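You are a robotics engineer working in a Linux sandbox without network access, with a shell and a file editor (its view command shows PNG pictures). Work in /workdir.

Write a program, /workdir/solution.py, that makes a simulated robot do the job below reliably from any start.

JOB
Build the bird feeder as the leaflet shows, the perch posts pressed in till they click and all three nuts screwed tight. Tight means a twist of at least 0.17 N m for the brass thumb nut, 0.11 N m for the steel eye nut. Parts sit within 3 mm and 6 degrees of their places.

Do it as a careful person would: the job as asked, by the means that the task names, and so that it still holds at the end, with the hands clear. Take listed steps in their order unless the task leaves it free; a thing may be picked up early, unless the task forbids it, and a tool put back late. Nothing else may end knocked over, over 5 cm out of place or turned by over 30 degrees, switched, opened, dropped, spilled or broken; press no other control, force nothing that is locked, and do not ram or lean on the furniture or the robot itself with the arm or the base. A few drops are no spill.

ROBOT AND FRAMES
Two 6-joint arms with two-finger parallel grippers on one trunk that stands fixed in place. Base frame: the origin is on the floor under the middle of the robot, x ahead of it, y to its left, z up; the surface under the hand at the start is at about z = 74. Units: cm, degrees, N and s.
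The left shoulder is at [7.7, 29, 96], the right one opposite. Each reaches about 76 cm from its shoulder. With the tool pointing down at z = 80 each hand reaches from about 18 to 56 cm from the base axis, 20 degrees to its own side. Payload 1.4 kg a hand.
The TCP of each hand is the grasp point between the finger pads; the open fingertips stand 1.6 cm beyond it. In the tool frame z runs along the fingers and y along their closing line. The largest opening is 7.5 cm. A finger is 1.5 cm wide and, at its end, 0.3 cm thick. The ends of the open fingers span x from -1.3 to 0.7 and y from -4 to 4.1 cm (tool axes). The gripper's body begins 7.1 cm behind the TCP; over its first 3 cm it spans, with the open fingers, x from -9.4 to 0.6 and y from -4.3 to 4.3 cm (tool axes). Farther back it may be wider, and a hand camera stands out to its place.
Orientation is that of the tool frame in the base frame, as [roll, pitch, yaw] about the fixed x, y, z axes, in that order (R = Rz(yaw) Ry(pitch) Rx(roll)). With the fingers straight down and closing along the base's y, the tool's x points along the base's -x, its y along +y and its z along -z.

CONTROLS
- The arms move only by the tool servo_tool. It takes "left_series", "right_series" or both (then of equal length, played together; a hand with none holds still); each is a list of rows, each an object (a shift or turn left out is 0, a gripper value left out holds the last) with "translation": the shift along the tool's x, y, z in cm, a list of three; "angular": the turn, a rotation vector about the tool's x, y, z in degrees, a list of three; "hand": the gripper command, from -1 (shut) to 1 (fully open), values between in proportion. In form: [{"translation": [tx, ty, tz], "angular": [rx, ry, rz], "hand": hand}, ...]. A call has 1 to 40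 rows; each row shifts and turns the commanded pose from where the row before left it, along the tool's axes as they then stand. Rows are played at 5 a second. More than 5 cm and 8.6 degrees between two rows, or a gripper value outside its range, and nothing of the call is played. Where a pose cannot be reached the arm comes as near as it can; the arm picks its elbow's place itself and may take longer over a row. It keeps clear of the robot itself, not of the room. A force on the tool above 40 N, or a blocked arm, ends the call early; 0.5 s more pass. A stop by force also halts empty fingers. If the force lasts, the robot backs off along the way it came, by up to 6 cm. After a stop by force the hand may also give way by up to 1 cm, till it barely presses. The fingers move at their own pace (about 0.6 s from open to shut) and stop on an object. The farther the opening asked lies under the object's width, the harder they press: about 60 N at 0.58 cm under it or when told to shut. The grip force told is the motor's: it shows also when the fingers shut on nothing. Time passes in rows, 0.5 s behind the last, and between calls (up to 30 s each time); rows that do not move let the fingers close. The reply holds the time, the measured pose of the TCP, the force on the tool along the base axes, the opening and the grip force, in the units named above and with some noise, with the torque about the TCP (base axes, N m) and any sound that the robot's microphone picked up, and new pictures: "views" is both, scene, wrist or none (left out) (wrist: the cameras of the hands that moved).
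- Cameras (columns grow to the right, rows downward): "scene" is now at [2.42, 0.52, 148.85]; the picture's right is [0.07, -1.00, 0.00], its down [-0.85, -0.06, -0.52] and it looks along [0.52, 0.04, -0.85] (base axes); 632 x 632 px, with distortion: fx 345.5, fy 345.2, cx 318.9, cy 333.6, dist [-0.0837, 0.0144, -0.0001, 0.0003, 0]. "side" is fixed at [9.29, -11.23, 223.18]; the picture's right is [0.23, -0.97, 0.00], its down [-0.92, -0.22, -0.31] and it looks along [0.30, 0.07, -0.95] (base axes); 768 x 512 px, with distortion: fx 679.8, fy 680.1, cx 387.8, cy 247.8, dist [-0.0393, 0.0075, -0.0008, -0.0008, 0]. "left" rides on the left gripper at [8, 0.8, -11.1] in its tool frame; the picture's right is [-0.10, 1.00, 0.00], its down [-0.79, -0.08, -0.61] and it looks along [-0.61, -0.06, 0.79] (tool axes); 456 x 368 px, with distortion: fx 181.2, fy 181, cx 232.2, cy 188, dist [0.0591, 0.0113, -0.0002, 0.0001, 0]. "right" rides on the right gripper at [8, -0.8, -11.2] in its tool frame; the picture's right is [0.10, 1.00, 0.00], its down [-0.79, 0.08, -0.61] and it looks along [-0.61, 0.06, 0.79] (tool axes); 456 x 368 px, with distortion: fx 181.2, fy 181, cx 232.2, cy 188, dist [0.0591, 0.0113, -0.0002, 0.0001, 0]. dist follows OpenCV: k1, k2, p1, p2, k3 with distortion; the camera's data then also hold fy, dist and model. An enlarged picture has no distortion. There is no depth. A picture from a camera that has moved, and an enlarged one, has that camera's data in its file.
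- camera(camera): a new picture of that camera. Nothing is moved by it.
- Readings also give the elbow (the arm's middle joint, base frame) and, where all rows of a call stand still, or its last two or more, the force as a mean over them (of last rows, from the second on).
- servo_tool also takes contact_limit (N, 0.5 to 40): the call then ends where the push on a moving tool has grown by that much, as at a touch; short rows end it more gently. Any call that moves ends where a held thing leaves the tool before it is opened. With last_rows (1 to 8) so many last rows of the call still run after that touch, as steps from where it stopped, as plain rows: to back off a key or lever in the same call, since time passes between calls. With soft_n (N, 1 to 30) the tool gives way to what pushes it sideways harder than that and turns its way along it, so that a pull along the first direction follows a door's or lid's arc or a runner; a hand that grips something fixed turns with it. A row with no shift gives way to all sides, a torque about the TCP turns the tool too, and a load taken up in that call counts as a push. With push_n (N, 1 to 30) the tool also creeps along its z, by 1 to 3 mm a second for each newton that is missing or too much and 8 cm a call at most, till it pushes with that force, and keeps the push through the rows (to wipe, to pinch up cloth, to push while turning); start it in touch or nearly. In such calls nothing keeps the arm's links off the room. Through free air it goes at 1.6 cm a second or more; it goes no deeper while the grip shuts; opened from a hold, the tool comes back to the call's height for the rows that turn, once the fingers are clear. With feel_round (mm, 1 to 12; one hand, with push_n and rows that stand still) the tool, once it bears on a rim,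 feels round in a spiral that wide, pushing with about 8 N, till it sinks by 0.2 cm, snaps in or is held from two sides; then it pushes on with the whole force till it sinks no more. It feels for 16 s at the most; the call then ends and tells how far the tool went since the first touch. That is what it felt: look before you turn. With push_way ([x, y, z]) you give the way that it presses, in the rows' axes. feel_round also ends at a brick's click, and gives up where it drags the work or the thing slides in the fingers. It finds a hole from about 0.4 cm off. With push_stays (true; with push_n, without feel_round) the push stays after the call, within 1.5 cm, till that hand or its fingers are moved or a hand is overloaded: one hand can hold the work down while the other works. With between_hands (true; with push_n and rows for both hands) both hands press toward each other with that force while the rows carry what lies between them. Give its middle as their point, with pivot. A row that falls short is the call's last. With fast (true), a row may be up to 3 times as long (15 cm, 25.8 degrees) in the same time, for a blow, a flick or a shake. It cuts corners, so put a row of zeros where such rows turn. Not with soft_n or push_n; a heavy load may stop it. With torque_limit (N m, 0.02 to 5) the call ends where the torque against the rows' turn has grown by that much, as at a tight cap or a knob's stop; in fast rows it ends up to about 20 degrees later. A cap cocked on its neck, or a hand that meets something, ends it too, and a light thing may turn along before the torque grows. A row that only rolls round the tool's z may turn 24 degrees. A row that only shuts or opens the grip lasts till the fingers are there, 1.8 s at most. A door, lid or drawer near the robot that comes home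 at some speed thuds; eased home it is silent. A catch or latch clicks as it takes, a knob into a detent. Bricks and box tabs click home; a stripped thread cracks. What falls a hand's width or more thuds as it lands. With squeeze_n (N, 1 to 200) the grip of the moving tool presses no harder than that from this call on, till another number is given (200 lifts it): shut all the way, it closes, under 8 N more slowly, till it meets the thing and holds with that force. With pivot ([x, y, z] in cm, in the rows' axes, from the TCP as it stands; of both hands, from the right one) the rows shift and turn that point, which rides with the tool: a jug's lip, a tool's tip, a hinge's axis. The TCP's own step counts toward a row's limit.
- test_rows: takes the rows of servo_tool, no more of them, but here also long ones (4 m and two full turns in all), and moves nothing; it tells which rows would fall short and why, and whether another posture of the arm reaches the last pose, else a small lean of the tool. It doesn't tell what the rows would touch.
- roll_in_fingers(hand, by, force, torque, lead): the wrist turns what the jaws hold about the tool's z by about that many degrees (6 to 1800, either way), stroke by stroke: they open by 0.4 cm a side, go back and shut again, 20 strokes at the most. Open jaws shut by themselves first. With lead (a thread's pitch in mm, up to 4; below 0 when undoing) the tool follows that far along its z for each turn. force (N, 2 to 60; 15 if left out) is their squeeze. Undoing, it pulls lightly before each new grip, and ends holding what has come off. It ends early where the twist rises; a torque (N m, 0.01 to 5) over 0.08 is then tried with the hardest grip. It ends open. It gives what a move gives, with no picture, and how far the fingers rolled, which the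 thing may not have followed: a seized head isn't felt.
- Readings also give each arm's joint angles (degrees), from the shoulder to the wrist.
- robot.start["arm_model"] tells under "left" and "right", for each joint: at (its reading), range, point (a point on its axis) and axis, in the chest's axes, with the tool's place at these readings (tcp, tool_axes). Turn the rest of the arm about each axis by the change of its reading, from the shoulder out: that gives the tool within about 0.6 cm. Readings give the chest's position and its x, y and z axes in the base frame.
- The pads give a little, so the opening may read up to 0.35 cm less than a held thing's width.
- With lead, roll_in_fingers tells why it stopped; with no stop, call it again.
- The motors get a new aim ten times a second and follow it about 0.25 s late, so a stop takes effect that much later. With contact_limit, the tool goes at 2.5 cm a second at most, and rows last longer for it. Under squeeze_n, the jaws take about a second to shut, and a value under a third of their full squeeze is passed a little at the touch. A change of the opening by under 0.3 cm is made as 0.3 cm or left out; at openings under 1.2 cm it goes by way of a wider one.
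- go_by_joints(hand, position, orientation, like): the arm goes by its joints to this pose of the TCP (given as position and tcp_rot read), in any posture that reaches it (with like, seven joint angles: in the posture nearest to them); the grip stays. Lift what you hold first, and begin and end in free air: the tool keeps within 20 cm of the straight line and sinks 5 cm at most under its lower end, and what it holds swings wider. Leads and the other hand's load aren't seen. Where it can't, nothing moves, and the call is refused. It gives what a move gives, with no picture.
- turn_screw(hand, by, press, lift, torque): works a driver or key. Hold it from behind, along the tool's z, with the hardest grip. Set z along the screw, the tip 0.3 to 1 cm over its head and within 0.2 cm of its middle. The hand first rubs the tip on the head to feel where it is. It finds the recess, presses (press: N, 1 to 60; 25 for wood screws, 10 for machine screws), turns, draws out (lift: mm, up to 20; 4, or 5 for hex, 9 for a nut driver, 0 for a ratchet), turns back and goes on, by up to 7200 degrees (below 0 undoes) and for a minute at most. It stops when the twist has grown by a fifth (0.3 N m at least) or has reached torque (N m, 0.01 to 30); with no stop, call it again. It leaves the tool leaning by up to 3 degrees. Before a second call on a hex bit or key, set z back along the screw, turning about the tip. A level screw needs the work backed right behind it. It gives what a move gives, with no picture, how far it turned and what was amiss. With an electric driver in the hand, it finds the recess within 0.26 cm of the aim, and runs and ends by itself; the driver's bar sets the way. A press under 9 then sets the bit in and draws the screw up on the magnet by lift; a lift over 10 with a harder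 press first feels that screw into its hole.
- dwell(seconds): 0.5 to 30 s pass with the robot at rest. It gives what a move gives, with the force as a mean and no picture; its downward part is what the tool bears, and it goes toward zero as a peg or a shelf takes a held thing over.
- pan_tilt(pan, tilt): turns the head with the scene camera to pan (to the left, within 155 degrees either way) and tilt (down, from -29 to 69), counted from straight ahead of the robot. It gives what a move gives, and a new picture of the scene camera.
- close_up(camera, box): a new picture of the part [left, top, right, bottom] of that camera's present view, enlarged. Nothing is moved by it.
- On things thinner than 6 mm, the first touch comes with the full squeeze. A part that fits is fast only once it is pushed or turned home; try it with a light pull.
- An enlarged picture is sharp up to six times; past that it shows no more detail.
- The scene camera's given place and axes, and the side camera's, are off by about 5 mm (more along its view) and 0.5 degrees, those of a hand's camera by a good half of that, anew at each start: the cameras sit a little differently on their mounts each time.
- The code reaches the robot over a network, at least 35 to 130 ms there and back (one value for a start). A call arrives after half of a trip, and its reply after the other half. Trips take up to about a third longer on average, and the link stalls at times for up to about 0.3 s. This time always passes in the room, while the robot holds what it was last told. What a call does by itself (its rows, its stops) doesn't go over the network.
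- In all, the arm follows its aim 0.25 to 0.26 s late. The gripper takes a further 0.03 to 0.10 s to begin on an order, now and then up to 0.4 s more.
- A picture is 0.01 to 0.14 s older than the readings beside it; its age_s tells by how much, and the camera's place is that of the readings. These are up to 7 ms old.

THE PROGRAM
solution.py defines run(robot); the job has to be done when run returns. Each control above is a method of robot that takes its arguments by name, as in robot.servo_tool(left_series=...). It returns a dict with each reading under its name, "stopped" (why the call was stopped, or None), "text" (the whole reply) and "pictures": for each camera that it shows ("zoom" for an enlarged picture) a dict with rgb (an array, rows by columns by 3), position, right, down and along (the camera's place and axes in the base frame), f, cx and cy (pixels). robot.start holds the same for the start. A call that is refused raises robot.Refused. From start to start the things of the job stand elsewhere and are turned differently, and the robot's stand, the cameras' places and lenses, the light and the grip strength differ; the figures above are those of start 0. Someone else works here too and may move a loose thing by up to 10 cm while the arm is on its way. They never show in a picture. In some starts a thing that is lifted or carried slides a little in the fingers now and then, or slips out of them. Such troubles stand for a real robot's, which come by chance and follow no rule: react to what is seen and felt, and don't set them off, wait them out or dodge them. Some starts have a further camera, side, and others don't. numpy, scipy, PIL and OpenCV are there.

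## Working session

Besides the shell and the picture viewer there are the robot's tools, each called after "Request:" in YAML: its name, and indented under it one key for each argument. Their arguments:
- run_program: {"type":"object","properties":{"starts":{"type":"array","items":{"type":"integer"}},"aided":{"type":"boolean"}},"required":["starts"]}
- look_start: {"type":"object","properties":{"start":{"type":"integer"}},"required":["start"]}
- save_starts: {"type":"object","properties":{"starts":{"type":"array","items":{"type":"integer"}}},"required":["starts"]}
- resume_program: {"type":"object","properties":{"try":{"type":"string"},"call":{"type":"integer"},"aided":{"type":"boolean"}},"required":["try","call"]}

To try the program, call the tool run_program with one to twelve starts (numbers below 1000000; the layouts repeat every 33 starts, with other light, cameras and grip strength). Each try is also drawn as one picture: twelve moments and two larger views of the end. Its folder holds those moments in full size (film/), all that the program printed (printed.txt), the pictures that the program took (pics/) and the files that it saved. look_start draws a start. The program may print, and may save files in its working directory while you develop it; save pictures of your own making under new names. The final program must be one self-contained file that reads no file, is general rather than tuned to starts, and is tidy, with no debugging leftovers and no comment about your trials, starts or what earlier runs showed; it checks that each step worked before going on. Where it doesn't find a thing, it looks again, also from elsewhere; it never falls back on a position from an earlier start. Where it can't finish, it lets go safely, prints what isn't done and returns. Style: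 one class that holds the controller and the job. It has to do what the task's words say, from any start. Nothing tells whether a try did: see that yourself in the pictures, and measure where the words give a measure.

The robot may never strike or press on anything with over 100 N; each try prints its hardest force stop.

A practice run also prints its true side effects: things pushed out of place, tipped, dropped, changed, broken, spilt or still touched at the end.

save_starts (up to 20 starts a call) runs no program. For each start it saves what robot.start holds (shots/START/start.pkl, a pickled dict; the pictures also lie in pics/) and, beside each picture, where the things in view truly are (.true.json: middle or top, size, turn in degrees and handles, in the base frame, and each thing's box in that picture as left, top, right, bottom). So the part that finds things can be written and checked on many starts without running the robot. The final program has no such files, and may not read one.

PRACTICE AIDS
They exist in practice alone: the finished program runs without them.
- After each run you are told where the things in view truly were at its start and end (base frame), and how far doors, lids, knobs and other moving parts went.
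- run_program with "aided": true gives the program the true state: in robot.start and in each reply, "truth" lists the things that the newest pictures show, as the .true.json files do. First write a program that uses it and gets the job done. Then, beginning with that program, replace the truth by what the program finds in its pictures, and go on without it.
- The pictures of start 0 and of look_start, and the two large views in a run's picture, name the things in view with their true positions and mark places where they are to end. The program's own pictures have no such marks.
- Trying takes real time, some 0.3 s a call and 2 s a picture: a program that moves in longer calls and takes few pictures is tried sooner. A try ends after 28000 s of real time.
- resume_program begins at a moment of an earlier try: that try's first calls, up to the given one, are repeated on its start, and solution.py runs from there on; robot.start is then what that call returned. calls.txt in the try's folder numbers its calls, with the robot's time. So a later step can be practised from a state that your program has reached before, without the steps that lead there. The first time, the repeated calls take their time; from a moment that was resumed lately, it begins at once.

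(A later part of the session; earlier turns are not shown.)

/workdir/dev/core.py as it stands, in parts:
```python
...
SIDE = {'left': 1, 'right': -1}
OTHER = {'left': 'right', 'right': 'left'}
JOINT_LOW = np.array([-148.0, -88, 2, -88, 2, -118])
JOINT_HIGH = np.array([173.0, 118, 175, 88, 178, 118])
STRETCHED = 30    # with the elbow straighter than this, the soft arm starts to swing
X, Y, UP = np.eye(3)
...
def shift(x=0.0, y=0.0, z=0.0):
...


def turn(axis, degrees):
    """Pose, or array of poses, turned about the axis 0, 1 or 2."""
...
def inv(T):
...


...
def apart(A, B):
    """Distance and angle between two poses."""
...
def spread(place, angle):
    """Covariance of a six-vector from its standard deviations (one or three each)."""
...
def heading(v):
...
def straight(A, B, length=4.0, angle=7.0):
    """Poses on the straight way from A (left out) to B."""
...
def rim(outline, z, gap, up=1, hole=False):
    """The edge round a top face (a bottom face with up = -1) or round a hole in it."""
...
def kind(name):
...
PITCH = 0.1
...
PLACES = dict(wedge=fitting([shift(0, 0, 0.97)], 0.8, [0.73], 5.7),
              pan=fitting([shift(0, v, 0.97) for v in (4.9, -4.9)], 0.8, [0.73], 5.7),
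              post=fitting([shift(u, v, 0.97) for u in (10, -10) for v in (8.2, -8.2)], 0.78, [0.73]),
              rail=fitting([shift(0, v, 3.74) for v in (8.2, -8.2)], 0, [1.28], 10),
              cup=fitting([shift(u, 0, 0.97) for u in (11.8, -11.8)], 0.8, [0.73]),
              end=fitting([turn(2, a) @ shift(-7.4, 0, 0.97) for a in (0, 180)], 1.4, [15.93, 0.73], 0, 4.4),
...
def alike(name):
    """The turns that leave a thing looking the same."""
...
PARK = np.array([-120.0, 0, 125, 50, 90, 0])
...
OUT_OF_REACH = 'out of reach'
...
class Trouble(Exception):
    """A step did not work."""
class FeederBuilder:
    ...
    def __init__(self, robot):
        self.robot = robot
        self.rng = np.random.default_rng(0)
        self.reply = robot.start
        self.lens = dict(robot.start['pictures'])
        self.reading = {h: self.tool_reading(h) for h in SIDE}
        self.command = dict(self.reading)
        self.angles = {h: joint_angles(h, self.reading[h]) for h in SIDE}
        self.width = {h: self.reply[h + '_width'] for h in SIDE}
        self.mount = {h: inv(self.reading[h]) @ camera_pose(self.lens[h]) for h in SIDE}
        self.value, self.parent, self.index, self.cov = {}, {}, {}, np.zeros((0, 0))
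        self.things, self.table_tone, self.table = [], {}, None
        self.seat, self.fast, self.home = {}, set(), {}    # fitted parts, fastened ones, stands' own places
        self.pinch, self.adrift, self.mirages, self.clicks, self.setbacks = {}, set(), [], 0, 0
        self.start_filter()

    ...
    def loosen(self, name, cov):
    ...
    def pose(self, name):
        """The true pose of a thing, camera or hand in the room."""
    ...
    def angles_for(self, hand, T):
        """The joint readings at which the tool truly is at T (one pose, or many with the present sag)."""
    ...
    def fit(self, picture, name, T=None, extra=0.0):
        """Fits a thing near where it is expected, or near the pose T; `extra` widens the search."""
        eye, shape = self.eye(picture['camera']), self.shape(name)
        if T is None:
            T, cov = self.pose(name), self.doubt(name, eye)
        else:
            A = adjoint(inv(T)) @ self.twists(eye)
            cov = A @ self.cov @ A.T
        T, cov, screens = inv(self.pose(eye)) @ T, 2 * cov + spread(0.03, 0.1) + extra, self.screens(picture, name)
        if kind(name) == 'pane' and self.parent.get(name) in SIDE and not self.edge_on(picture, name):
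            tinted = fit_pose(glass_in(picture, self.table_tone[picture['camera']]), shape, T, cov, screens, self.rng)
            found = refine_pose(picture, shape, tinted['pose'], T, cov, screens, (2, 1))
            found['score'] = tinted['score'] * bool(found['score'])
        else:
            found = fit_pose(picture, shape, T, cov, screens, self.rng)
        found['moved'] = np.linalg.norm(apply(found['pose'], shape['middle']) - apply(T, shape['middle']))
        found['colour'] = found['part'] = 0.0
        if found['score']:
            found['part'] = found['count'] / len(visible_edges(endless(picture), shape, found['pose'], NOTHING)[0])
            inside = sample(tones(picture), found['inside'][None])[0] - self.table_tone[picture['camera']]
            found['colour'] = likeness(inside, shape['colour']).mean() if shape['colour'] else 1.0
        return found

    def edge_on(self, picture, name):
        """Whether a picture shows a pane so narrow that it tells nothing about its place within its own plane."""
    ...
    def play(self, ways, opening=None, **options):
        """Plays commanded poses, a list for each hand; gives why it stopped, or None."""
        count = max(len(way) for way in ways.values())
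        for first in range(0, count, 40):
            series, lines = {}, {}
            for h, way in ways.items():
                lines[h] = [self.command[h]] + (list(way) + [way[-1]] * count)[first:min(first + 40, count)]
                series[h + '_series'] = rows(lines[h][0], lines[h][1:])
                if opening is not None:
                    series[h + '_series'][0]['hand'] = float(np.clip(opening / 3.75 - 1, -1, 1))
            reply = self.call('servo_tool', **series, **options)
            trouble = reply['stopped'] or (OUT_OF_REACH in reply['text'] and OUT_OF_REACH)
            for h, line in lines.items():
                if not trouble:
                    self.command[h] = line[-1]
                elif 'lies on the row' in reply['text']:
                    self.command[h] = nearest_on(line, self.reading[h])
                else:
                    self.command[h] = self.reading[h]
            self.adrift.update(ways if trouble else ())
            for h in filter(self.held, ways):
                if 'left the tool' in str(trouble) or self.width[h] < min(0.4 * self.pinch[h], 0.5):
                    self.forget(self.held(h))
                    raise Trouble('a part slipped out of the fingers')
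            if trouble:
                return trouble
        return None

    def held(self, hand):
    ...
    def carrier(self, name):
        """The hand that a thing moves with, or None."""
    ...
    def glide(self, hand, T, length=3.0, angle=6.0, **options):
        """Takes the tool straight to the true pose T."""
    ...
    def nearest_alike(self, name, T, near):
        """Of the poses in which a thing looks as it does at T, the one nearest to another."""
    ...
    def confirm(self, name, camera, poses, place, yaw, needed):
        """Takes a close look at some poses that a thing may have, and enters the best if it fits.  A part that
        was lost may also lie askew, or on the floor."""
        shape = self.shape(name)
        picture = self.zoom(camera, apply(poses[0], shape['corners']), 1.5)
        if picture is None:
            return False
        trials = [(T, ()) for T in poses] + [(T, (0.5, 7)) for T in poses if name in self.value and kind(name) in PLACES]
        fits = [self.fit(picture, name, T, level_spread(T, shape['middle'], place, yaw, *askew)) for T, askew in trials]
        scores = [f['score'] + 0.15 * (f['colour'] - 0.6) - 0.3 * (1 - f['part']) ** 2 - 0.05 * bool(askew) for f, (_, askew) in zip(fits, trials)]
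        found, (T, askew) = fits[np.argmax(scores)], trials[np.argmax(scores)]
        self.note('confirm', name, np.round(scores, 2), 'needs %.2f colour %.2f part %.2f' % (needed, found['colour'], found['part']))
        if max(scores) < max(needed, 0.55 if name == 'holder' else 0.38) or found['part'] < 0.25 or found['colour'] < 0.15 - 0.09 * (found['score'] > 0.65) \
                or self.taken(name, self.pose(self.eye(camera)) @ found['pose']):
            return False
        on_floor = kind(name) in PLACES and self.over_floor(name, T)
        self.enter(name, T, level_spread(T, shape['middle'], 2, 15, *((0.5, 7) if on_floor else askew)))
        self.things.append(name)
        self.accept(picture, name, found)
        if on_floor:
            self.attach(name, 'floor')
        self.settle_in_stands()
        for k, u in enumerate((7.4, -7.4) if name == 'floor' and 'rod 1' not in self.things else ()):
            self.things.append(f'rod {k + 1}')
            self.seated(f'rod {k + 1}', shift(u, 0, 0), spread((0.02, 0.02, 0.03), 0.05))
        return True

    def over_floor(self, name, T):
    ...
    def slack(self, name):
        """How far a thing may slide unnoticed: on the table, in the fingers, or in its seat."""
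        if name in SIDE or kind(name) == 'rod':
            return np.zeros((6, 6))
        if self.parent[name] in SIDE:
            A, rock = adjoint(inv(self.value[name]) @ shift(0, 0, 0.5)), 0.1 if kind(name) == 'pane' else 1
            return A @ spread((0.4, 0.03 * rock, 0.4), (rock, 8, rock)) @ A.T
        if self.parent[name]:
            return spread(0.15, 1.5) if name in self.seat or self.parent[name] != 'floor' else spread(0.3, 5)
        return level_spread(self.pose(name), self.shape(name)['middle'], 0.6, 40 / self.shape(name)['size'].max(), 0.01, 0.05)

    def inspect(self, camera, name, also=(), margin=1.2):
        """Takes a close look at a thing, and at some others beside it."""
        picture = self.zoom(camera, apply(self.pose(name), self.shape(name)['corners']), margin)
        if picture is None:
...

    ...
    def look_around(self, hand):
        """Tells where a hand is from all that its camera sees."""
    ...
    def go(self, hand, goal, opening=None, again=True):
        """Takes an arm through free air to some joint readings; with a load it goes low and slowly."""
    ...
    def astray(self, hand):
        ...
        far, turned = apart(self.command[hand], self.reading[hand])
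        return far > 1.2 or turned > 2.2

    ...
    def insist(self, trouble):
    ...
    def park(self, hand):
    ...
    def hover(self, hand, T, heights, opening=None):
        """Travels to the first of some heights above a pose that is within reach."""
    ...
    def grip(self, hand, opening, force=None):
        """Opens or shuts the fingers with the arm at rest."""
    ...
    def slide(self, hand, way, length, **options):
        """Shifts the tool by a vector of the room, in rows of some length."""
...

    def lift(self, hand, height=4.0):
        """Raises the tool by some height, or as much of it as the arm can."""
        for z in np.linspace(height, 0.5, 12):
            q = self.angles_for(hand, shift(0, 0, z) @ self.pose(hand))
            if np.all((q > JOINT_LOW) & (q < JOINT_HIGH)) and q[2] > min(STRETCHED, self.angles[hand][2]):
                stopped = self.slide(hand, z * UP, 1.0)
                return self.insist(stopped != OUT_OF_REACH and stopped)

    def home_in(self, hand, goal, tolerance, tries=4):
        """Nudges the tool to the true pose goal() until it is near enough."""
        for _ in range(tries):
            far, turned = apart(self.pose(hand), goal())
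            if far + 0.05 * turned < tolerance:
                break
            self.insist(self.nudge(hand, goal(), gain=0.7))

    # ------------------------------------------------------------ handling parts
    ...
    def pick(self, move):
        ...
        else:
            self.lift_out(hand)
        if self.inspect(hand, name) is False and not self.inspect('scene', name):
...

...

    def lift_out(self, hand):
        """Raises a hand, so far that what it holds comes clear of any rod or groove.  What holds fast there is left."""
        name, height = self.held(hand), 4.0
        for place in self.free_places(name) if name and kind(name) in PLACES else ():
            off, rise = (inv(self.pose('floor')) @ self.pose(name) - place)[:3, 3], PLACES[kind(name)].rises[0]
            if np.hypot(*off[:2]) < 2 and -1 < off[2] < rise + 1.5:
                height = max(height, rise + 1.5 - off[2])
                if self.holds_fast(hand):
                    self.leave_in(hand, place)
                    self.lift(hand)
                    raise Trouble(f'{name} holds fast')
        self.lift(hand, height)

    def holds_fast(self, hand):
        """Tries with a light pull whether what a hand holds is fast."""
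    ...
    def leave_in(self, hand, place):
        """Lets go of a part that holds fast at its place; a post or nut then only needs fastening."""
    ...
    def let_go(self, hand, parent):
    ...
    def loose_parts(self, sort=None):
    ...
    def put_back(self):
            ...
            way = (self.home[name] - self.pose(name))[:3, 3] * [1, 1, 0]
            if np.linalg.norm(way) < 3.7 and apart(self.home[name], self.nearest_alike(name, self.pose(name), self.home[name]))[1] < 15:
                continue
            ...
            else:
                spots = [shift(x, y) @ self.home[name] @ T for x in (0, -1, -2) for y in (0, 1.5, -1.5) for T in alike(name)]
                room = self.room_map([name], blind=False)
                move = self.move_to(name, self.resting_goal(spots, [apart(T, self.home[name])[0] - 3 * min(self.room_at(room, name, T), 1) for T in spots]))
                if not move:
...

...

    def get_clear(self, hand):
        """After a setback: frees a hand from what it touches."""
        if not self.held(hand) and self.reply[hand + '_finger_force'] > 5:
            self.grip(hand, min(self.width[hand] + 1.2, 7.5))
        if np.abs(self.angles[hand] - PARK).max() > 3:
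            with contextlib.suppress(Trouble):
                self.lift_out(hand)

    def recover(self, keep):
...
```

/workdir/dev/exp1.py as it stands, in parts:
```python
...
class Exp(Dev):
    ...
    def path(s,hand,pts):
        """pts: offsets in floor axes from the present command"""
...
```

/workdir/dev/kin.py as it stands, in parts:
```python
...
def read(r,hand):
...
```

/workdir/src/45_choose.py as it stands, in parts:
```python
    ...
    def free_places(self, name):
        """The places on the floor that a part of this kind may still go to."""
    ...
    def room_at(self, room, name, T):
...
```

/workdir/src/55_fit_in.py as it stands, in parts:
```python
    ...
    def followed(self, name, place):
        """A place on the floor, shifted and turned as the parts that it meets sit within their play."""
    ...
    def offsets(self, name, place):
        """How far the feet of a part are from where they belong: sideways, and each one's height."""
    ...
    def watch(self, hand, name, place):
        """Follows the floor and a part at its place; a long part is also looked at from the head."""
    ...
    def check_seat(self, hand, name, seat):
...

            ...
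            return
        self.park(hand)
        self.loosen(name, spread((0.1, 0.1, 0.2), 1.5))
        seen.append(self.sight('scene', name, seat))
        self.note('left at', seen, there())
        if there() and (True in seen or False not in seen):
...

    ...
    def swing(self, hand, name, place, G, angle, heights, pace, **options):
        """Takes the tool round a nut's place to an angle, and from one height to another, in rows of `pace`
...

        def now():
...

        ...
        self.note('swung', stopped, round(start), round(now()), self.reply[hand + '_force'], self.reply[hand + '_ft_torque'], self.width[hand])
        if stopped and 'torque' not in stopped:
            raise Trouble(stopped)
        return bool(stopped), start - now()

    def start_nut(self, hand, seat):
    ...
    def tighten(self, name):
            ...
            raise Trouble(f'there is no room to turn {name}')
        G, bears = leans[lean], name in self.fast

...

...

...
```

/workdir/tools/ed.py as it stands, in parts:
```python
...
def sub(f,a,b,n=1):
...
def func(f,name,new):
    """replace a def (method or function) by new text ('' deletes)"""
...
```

```bash
cd /workdir; cat > tmp/e2.py <<'E'
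import sys; sys.path.insert(0,'tools')
from ed import *
sub('30_class',"""        self.width = {h: self.reply[h + '_width'] for h in SIDE}
""","""        self.width = {h: self.reply[h + '_width'] for h in SIDE}
        self.gap = dict(self.width)    # the width to which each hand was last opened
""")
sub('30_class',"""                if opening is not None:
                    series[h + '_series'][0]['hand'] = float(np.clip(opening / 3.75 - 1, -1, 1))
""","""                if opening is not None:
                    series[h + '_series'][0]['hand'] = float(np.clip(opening / 3.75 - 1, -1, 1))
                    self.gap[h] = opening or self.gap[h]
""")
sub('30_class',"if kind(name) == 'pane' and self.parent.get(name) in SIDE and not self.edge_on(picture, name):",
 "if kind(name) == 'pane' and name in self.things and (self.carrier(name) or self.guide(name) is not None) and not self.edge_on(picture, name):")
sub('37_watch',"""        if self.parent[name] in SIDE:
            A, rock""","""        if self.guide(name) is not None and (kind(name) == 'end' or self.parent[name] not in SIDE):
            return spread((0.08, 0.08, 0.3), 0.6)
        if self.parent[name] in SIDE:
            A, rock""")
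sub('37_watch',"""on the table, in the fingers, or in its seat.""","""along a rod or groove, in the fingers, in its seat, or on the table.""")
sub('37_watch',"""    def inspect(self,""","""    def guide(self, name, depth=1.0, play=1.0):
        \"\"\"The free place whose rod, pins or grooves a loose part has entered by more than some depth, or None.\"\"\"
        for place in self.free_places(name) if name in self.loose_parts() else ():
            off = (inv(self.pose('floor')) @ self.pose(name) - place)[:3, 3]
            if np.hypot(*off[:2]) < play and -3 < off[2] < PLACES[kind(name)].rises[0] - depth:
                return place
        return None

    def inspect(self,""")
func('50_move','lift','''    def lift(self, hand, height=4.0):
        """Raises the tool by some height, or as much of it as the arm can.  If a heavy thing comes along, the
        hand sets it back and lets go."""
        start, name = self.command[hand], self.held(hand)
        for z in np.linspace(height, 0.5, 12):
            q = self.angles_for(hand, shift(0, 0, z) @ self.pose(hand))
            if np.all((q > JOINT_LOW) & (q < JOINT_HIGH)) and q[2] > min(STRETCHED, self.angles[hand][2]):
                stopped = self.slide(hand, z * UP, 1.0)
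                self.insist(stopped != OUT_OF_REACH and stopped)
                break
        if self.reply[hand + '_force'][2] < -5.5:
            self.play({hand: straight(self.command[hand], start, 1.0)})
            if name:
                self.let_go(hand, 'floor' if self.over_floor(name, self.pose(name)) else None)
            raise Trouble(f'something hangs on the {hand} hand')
''')
func('50_move','lift_out','''    def lift_out(self, hand):
        """Raises a hand, so far that what it holds comes clear of any rod or groove.  What holds fast there is left."""
        name = self.held(hand)
        place = self.guide(name, -1.5, 3)
        if place is None:
            return self.lift(hand)
        if not self.holds_fast(hand):
            self.lift(hand, max(PLACES[kind(name)].rises[0] + 1.5 - self.offsets(name, place)[1].min(), 4))
            if self.guide(name, 0, 3) is None:
                return None
        self.leave_in(hand, place)
        self.lift(hand)
        raise Trouble(f'{name} holds fast')
''')
sub('50_move',"""        self.loosen(name, spread((0.1, 0.1, 0.2), 1.5))

    def destination""","""        self.loosen(name, spread((0.1, 0.1, 0.2), 1.5 if self.guide(name) is None else 0.6))

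    def destination""")
sub('50_move',"return far > 1.2 or turned > 2.2","return far > 1.2 or turned > 1.6")
sub('55_fit_in',"""        self.park(hand)
        self.loosen(name, spread((0.1, 0.1, 0.2), 1.5))
""","""        self.park(hand)
        self.loosen(name, spread((0.1, 0.1, 0.2), 1.5 if self.guide(name) is None else 0.6))
""")
func('70_job','get_clear','''    def get_clear(self, hand):
        """After a setback: frees a hand from what it touches."""
        if not self.held(hand):
            self.grip(hand, self.gap[hand])
        if np.abs(self.angles[hand] - PARK).max() > 3:
            with contextlib.suppress(Trouble):
                self.lift_out(hand)
''')
sub('55_fit_in',"""        if stopped and 'torque' not in stopped:
            raise Trouble(stopped)
        return bool(stopped), start - now()
""","""        if stopped and 'torque' not in stopped and 'left the tool' not in stopped:
            raise Trouble(stopped)
        return 'torque' in str(stopped), start - now()
""")
s=open('src/55_fit_in.py').read()
a=s.index("        G, bears = leans[lean], name in self.fast")
s=s[:a]+'''        G, firm = leans[lean], 3 * (name in self.fast or self.setbacks > 0)    # so many slow, firm strokes come next

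        def height():
            return self.offsets(name, place)[1][0]

        def start():
            """The fingers take the eye square: by the faces of its ring where that leaves a stroke, else by its rim."""
            faces = half - (half - heading((inv(place) @ self.value[name])[:2, 0])) % 180
            return half if name != 'eye' else faces if faces > min((25 if firm else 80) - half, half - 90) else faces + 90

        def tool():
            return self.pose('floor') @ self.followed(name, place) @ shift(0, 0, height()) @ turn(2, half) @ G

        self.park(OTHER[hand])
        self.hover(hand, tool(), (5, 4, 3), opening)
        self.look_around(hand)
        self.watch(hand, name, place)
        self.insist(self.glide(hand, tool(), 1.0))
        for _ in range(int(2700 / half)):
            for _ in range(2):
                angle = start()
                self.swing(hand, name, place, G, angle, (height(), height()), 22)
                if self.watch(hand, name, place) is False and not self.inspect('scene', name):
                    raise Trouble(f'{name} is not on its thread')
                if abs(start() - angle) < 10:
                    break
            z, turned, stops, bears = height() - 0.12 * (height() > 0.55), 0, 0, True
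            self.grip(hand, 0, 50 if firm else 15)
            width = self.width[hand]
            if firm:
                while bears and stops < 3:
                    bears, more = self.swing(hand, name, place, G, max(angle - 60, -half), (z, z), 3, torque_limit=twist)
                    turned, stops = turned + more, stops + bears * (1 + (more < 2.5))
            else:
                bears, turned = self.swing(hand, name, place, G, -half, (z, z - PITCH * half / 180), 22, torque_limit=0.15)
            slipped = abs(self.width[hand] - width) > 0.5    # off the rim of the ring and onto its faces
            if slipped:
                self.grip(hand, 0)
                turned -= 90
            firm = 3 if bears or slipped else max(firm - 1, 0)
            self.value[name] = self.value[name] @ shift(0, 0, -PITCH * turned / 360) @ turn(2, -turned)
            self.loosen(name, spread((0.02, 0.02, 0.05), (0.3, 0.3, 12 if slipped else 4)))
            self.grip(hand, opening)
            if stops >= 3 and not slipped:
                self.fast.add(name)
                self.swing(hand, name, place, G, half, (height(), height()), 22)
                return self.lift(hand)
        raise Trouble(f'{name} does not get tight')
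'''
open('src/55_fit_in.py','w').write(s)
sub('60_room',"apart(self.home[name], self.nearest_alike(name, self.pose(name), self.home[name]))[1] < 15","apart(self.home[name], self.pose(name))[1] < 15")
sub('60_room',"spots = [shift(x, y) @ self.home[name] @ T for x in (0, -1, -2) for y in (0, 1.5, -1.5) for T in alike(name)]","spots = [shift(x, y) @ self.home[name] @ turn(2, a) for x in (0, -1, -2) for y in (0, 1.5, -1.5) for a in (0, 12, -12)]")
sub('60_room',"[apart(T, self.home[name])[0] - 3 * min(self.room_at(room, name, T), 1) for T in spots]","[np.dot(apart(T, self.home[name]), (1, 0.1)) - 3 * min(self.room_at(room, name, T), 1) for T in spots]")
sub('35_search',"""        on_floor = kind(name) in PLACES and self.over_floor(name, T)
""","""        on_floor = kind(name) in PLACES and self.over_floor(name, T)
""")
E
python3 tmp/e2.py; python3 tools/build.py; cat src/45_choose.py
```

```text
    # ------------------------------------------------------------ choosing hand, grip and place

    def reach_cost(self, hand, T, lifts, least):
        """How awkward many tool poses are, with the same ones raised; infinite if the joints have less room than `least`."""
        room = np.min([joint_room(self.angles_for(hand, raised(T, z))) for z in lifts], 0)
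        return np.where(room > least, np.maximum(14 - room, 0) ** 2 / 60 + 1.6 * (1 + T[..., 2, 2]), np.inf)

    def crowding_cost(self, hand, T, widths, obstacles, lifts):
        """How tight it is at many tool poses and above them; infinite where the arm has no room."""
        cost = np.zeros(len(T))
        for z in lifts:
            i = np.flatnonzero(cost < np.inf)
            if len(i):
                fingers, body = self.clearances(hand, raised(T[i], z), widths[i], obstacles)
                tight = np.maximum(1.6 - body, 0) ** 2 + 4 * np.maximum(0.13 - fingers, 0)
                cost[i] = np.where((fingers > 0.04) & (body > 0.35), np.maximum(cost[i], tight), np.inf)
        return cost

    def stances(self, hand, T, widths, obstacles, lifts, extra=0.0, room=3):
        """Tool poses to choose from, a row for each grasp.  Their crowding is worked out only when needed."""
        return dict(hand=hand, poses=T, widths=np.broadcast_to(widths, T.shape[:2]), obstacles=obstacles, lifts=lifts,
                    cost=self.reach_cost(hand, T, (0, lifts[-1]), room) + extra, checked=np.zeros(T.shape[:2], bool))

    def cheapest(self, costs, stages, limit=np.inf):
        """The least cost, under a limit, of a grasp with one of its stances at each stage; gives it with
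        the grasp's row and the stances' columns, or None."""
        while len(costs):
            total = costs + sum(stage['cost'].min(1) for stage in stages)
            best = np.argsort(total)[:min(60, np.count_nonzero(total < limit))]
            if not len(best):
                break
            columns = [stage['cost'][best].argmin(1) for stage in stages]
            for stage, column in zip(stages, columns):
                fresh = ~stage['checked'][best, column]
                if fresh[0]:
                    i = best[fresh], column[fresh]
                    stage['cost'][i] += self.crowding_cost(stage['hand'], stage['poses'][i], stage['widths'][i],
                                                           stage['obstacles'], stage['lifts'])
                    stage['checked'][i] = True
                    break
            else:
                return total[best[0]], best[0], [column[0] for column in columns]
        return None

    def free_places(self, name):
        """The places on the floor that a part of this kind may still go to."""
        taken = [self.seat[n] for n in self.seat if kind(n) == kind(name)]
        return [T for T in PLACES[kind(name)].poses if all(apart(T, other)[0] > 1 for other in taken)]

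    def fitting_goal(self, name):
        """The poses in which a part may be put into the feeder."""
        _, keep_above, rises, _ = PLACES[kind(name)]
        tips = [shift(0, 0, 0.17) @ turn(0, a) for a in (5, -5)] if name == 'wedge' else [np.eye(4)]
        turns = alike('thumb' if kind(name) in NUTS else name)
        poses = np.concatenate([self.pose('floor') @ T @ tip @ turns for T in self.free_places(name) for tip in tips])
        return dict(fits=True, poses=poses, plane=(UP, keep_above), extra=0.0,
                    lifts=(0, 1.5, max(4, rises[0] / 2), max(4, rises[0] + 1.5)))

    def leaving(self, name, hand, G, widths, goal, lenient=False):
        """The stances in which a hand may let go of a part at a goal."""
        T = goal['poses'][None] @ G[:, None]
        extra = goal['extra'] + (6 if goal['fits'] else 1) * np.maximum(T[..., 2, :3] @ SIGHT + 0.68, 0)
        if goal['fits']:    # a stretched arm has no reach to spare and no fine control
            extra += 0.0025 * np.maximum(58 - np.nan_to_num(self.angles_for(hand, raised(T, goal['lifts'][-1]))[..., 2]), 0) ** 2
        if goal['fits'] and kind(name) in NUTS:    # the first stroke has to be made with the same grip
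            stroke = 15 * run_lengths((joint_room(self.angles_for(hand, T)) > 4).reshape(len(G), -1, 24)).reshape(extra.shape)
            lean = np.arccos(np.clip(-T[..., 2, 2], -1, 1)) / DEG
            fine = (stroke > 100) & (lean < 32) if lenient else (stroke > 120) & (lean < 27)
            extra += np.where(fine, 0.01 * np.maximum(210 - stroke, 0) + 0.04 * lean, np.inf)
        return self.stances(hand, T, np.maximum(widths + 0.45, 1.25)[:, None], self.obstacles([name]), goal['lifts'], extra, 0.5 if lenient else 3)

    def placing_costs(self, name):
        """For each hand, the least cost of putting a part into the feeder, however it has to lie for that."""
        goal = self.fitting_goal(name)
        G, widths, costs = grasps(name, [goal['plane']] + [ground_under(rests(name)[0], 0)] * (kind(name) not in ('eye', 'post')))
        return {hand: (self.cheapest(costs, [self.leaving(name, hand, G, widths, goal)]) or [np.inf])[0] for hand in SIDE}

    def best_move(self, name, source, goal, slant=False, limit=np.inf):
        """The best way to take a part from a pose to a goal, or None.  The goal keeps what holds for all
        sources of one attitude."""
        attitude = tuple(np.round(source[2], 1))
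        if attitude not in goal:
            G, widths, costs = grasps(name, [bed_of(name, source), goal['plane']])
            costs = costs + 0.5 * self.setbacks * self.rng.random(len(G))
            goal[attitude] = G, widths, costs, [self.leaving(name, hand, G, widths, goal) for hand in SIDE if len(G)]
        G, widths, costs, ends = goal[attitude]
        best = None
        for end in ends:
            usable = np.flatnonzero(costs + end['cost'].min(1) < limit)
            if not len(usable):
                continue
            T, openings, extra = self.approaches(name, source, G[usable], widths[usable], slant)
            start = self.stances(end['hand'], T, openings, end['obstacles'] + self.solids_at(name, source), (0, 1.5, 4), extra)
            some = some_rows(end, usable)
            found = self.cheapest(costs[usable], [start, some], limit)
            end['cost'][usable], end['checked'][usable] = some['cost'], some['checked']
            if found:
                limit, g, (s, t) = found
                best = dict(name=name, hand=end['hand'], cost=limit, grasp=G[usable[g]], width=widths[usable[g]], goal=goal,
                            reach=inv(source) @ T[g, s], opening=openings[g, s], target=goal['poses'][t])
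        return best

    def best_hold(self, name, choices, obstacles, slant=False, way=None, hands=SIDE):
        """The best of some grasps (poses, widths, costs) to take hold of a thing where it is, and perhaps
        to drag it some way; or None."""
        G, widths, costs = choices
        source, best = self.pose(name), None
        T, openings, extra = self.approaches(name, source, G, widths, slant)
        costs, each = (costs[:, None] + extra).ravel() + 0.5 * self.setbacks * self.rng.random(extra.size), T.shape[1]
        T, openings = T.reshape(-1, 1, 4, 4), openings.reshape(-1, 1)
        for hand in hands if len(G) else ():
            stages = [self.stances(hand, T, openings, obstacles, (0, 1.5, 4))]
            if way is not None:
                stages.append(self.stances(hand, shift(*way) @ T, openings, self.obstacles(self.group(name)), (0, 4)))
            found = self.cheapest(costs, stages, best['cost'] if best else np.inf)
            if found:
                cost, k, _ = found
                best = dict(name=name, hand=hand, cost=cost, grasp=G[k // each], width=widths[k // each],
                            reach=inv(source) @ T[k, 0], opening=openings[k, 0])
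        return best

    def best_relay(self, name, giver, grasp, width):
        """The best way to pass a part, which one hand has at some grasp, to the other hand, so that it can be put
        into the feeder; or None."""
        hand, goal, obstacles = OTHER[giver], self.fitting_goal(name), self.obstacles([name])
        G, widths, costs = map(np.concatenate, zip(*[grasps(name, [goal['plane']], pads) for pads in (PAD, PAD[2:], PAD[5:])]))
        for opening, back in itertools.product((width, width + 0.8), (0, 3)):
            fingers, body = gripper_gaps(hand, ALOFT @ G @ shift(0, 0, -back), widths + 1.1, gripper_obstacles(giver, ALOFT @ grasp, opening))
            costs = np.where((body > 1.5) & (fingers > 0.3), costs + 2 * np.maximum(0.6 - fingers, 0), np.inf)
        for g in np.flatnonzero(costs < np.inf):
            view = inv(G[g] @ shift(0, 0, -1) @ self.value[hand + ' eye'])
            unseen = hidden(apply(view, self.shape(name)['points']), moved_solids(view @ grasp, gripper_solids(width))).mean()
            costs[g] += 3 * unseen if unseen < 0.5 else np.inf
        end = self.leaving(name, hand, G, widths, goal)
        usable = [g for g in np.argsort(costs + end['cost'].min(1))[:30] if costs[g] + end['cost'][g].min() < np.inf]
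        if not usable:
            return None
        T, extra = self.meetings(giver, name, grasp, width, obstacles)
        start = self.stances(hand, (T @ inv(grasp))[None] @ G[usable, None], widths[usable, None] + 1.1, obstacles, (0, 4), extra)
        for _ in range(40):
            found = self.cheapest(costs[usable], [start, some_rows(end, usable)])
            if not found:
                break
            cost, g, (m, _) = found
            other = arm_obstacles(giver, self.links_at(giver, T[m]), width) + self.solids_at(name, T[m] @ inv(grasp))
            fingers, body = self.clearances(hand, np.array([raised(start['poses'][g, m], z) for z in (0, 1.5, 4)]), widths[usable[g]] + 1.1, other)
            if fingers.min() > 0.25 and body.min() > 1.4:
                return dict(name=name, hand=hand, cost=cost, grasp=G[usable[g]], width=widths[usable[g]], goal=goal,
                            reach=G[usable[g]], opening=min(widths[usable[g]] + 1.1, 7.5), meeting=T[m])
            start['cost'][:, m] = np.inf
        return None

    def meetings(self, hand, name, grasp, width, obstacles):
        """Tool poses in which a hand may hold out a part, with their costs; low ones are better."""
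        T = np.tile(np.eye(4), (12000, 1, 1))
        T[:, :3, :3] = Rotation.from_quat(self.rng.normal(size=(len(T), 4))).as_matrix()
        T[:, :3, 3] = self.rng.triangular((24, -25, 78), (32, 0, 78), (50, 25, 104), (len(T), 3))
        T = T[joint_room(self.angles_for(hand, T @ shift(0, 0, -4))) > 3]
        room = joint_room(self.angles_for(hand, T))
        T, room = T[room > 8][:1000], room[room > 8][:1000]
        gap = np.minimum(*self.clearances(hand, T, width, obstacles, apply(inv(grasp), self.shape(name)['corners'])))
        return T, np.where(gap > 2.5, 0.2 * (T[:, 2, 3] - 78) + 0.12 * np.maximum(31 - T[:, 0, 3], 0) + np.maximum(20 - room, 0) ** 2 / 150, np.inf)

    def relayed_move(self, name, giver):
        """The best way for a hand to take up a part that has to be turned over by passing it to the other hand; or None."""
        G, widths, costs = grasps(name, [bed_of(name, self.pose(name))])
        for slant in (False,) * 5 + (True,) * 2:
            hold = self.best_hold(name, (G, widths, costs), self.obstacles(), slant, hands=[giver])
            onward = hold and self.best_relay(name, giver, hold['grasp'], hold['width'])
            if onward:
                return dict(hold, cost=hold['cost'] + 0.3 * onward['cost'], goal=onward['goal'], relayed=True)
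            if hold:
                costs = np.where([self.differ(g, hold['grasp']) for g in G], costs, np.inf)
        return None

    def group(self, name):
        """A thing with all that it stands in and all that stands in that."""
        root = self.parent[name] or name
        return [n for n in self.things if root in (n, self.parent[n])]

    def approaches(self, name, source, G, widths, slant):
        """Tool poses that lead to some grasps of a thing, square to them or, with `slant`, also askew."""
        skews, tips = [0], [0]
        if slant and (self.parent[name] or name in STANDS.values() or name == 'floor'):
            tips = [0, 3, -3, 6, -6]
        elif slant:
            skews, tips = [0] if kind(name) in NUTS else [0, 15, -15, 30, -30, 45, -45], [0, 8, -8, 15, -15, 24, -24]
        top = apply(source, self.shape(name)['corners'])[:, 2].max()
        return slanted(source @ G, widths, top - 0.5 * (kind(name) in ('post', 'eye')) - 0.2, skews, tips)

    def footprint(self, name, T):
        return cv2.convexHull(apply(T, self.shape(name)['corners'])[:, :2].astype(np.float32))

    def room_map(self, skip, lanes=(), blind=True):
        """For each square centimetre (x, y + 100), how far it lies from things, lanes, the head's
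        blind spots and the table's rim."""
        free = np.zeros((120, 200), np.uint8)
        cv2.fillConvexPoly(free, np.round(self.table[..., ::-1] + [100, 0]).astype(np.int32), 1)
        free = cv2.dilate(free, np.ones((3, 3), np.uint8))
        points, unseen = self.table_points()
        x, y = points[unseen & blind, :2].astype(int).T
        free[x, y + 100] = 0
        for outline in [self.footprint(n, self.pose(n)) for n in self.things if n not in skip] + list(lanes):
            cv2.fillConvexPoly(free, np.round(outline[..., ::-1] + [100, 0]).astype(np.int32), 0)
        return cv2.distanceTransform(free, cv2.DIST_L2, 5) - 0.5

    def room_at(self, room, name, T):
        x, y = np.round(apply(T, self.shape(name)['edges'][::3, :3])[:, :2] + [0, 100]).astype(int).T
        return room[np.clip(x, 0, 119), np.clip(y, 0, 199)].min()

    def free_spots(self, room, name, count):
        """Well spread places on the table with room round them, those within easy reach first."""
        grid = np.array(list(itertools.product(range(25, 70), range(-48, 49))))
        spare = room[grid[:, 0], grid[:, 1] + 100] - min(self.shape(name)['size'][:2]) / 2
        far = np.hypot(grid[:, 0] - 6, np.abs(grid[:, 1]) - 30)
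        spots = []
        for k in np.argsort(0.05 * np.linalg.norm(grid - [30, 0], axis=1) + 0.3 * np.maximum(far - 46, 0) - np.minimum(spare, 4)):
            if spare[k] > 1 and len(spots) < count and all(np.linalg.norm(grid[k] - p) > 7 for p in spots):
                spots.append(grid[k])
        return spots

    def table_goal(self, name, rest, onward=None, hands=SIDE, lanes=()):
        """Free poses on the table for a part, each with the cost of taking it on to a further goal.  Where that
        cannot be done, those within easy reach of one of some hands are the better."""
        room, poses, extra = self.room_map([name], lanes), [], []
        standing = tilt(rest) < 5
        for (x, y), yaw in itertools.product(self.free_spots(room, name, 14), range(0, self.shape(name)['headings'] if standing else 360, 20)):
            T = shift(x, y, TABLE) @ turn(2, yaw) @ rest
            spare = self.room_at(room, name, T)
            if spare > 1:
                move = onward and self.best_move(name, T, onward, limit=min(extra, default=5) + 3)
                poses += list(T @ alike(name)) if standing else [T]
                far = min(np.hypot(x - 6, y - 30 * SIDE[hand]) for hand in hands)
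                cost = move['cost'] if move else DEAD_END + 0.3 * max(far - 42, 0) + 0.3 * max(3 - spare, 0) + 0.3 * self.rng.random()
                extra += [cost] * (len(poses) - len(extra))
        return self.resting_goal(poses or [shift(999, 0, TABLE) @ rest], extra or [DEAD_END])

    def resting_goal(self, poses, extra):
        return dict(fits=False, poses=np.array(poses), extra=np.array(extra), lifts=(0, 1.5, 4), plane=ground_under(poses[0]))

    def move_to(self, name, goal, limit=np.inf):
        """The best way to take a part from where it is to a goal, askew only if that helps much."""
        move = self.best_move(name, self.pose(name), goal, False, limit)
        if not move or (goal['fits'] and move['cost'] > 4):
            move = self.best_move(name, self.pose(name), goal, True, move['cost'] if move else limit) or move
        return move

    def plan(self, name):
        """The best next move for a part: into the feeder, or to a place from where that can be done."""
        fitting = self.fitting_goal(name)
        move = self.move_to(name, fitting, DEAD_END)
        if (move and move['cost'] < 5) or kind(name) == 'pane' or not self.can_take(name):
            return move
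        costs = self.placing_costs(name)
        hands = [hand for hand in sorted(SIDE, key=costs.get) if costs[hand] < min(costs.values()) + 3] or list(SIDE)
        if tilt(self.pose(name)) > 20 and kind(name) != 'post':
            hands = [OTHER[hand] for hand in hands]
            for relayed in filter(None, (self.relayed_move(name, hand) for hand in hands)):
                if relayed['cost'] < (move['cost'] if move else DEAD_END):
                    return relayed
        for goal in self.stopovers(name, fitting, hands):
            move = self.move_to(name, goal, move['cost'] - 1.5 if move else np.inf) or move
            if move:
                break
        return move

    def stopovers(self, name, fitting, hands):
        """Goals on the table from which a part may get on into the feeder, the most promising first."""
        first, *others = self.ways_to_rest(name)
        laid = self.table_goal(name, first, fitting, hands)
        if kind(name) == 'post' and (laid['extra'].min() > 6 or tilt(self.pose(name)) < 20):
            stood = self.table_goal(name, rests(name)[1], fitting, hands)
            yield stood
            laid = self.table_goal(name, first, stood, hands)
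        yield laid
        for rest in others:
            yield self.table_goal(name, rest, fitting, hands)

    def ways_to_rest(self, name):
        """The poses in which a part may be put on the table: as it was laid out, else those nearest to its present attitude."""
        first, *others = rests(name)
        return [first] + sorted(others, key=lambda T: -T[2, 2] * self.pose(name)[2, 2] - np.abs(T[2, :2] * self.pose(name)[2, :2]).sum())[:2]

    def can_take(self, name, skip=(), more=()):
        """The best hold on a part where it lies, with some things left out and some obstacles added."""
        choices = grasps(name, [bed_of(name, self.pose(name))])
        return self.best_hold(name, choices, self.obstacles(skip) + list(more), True)
```

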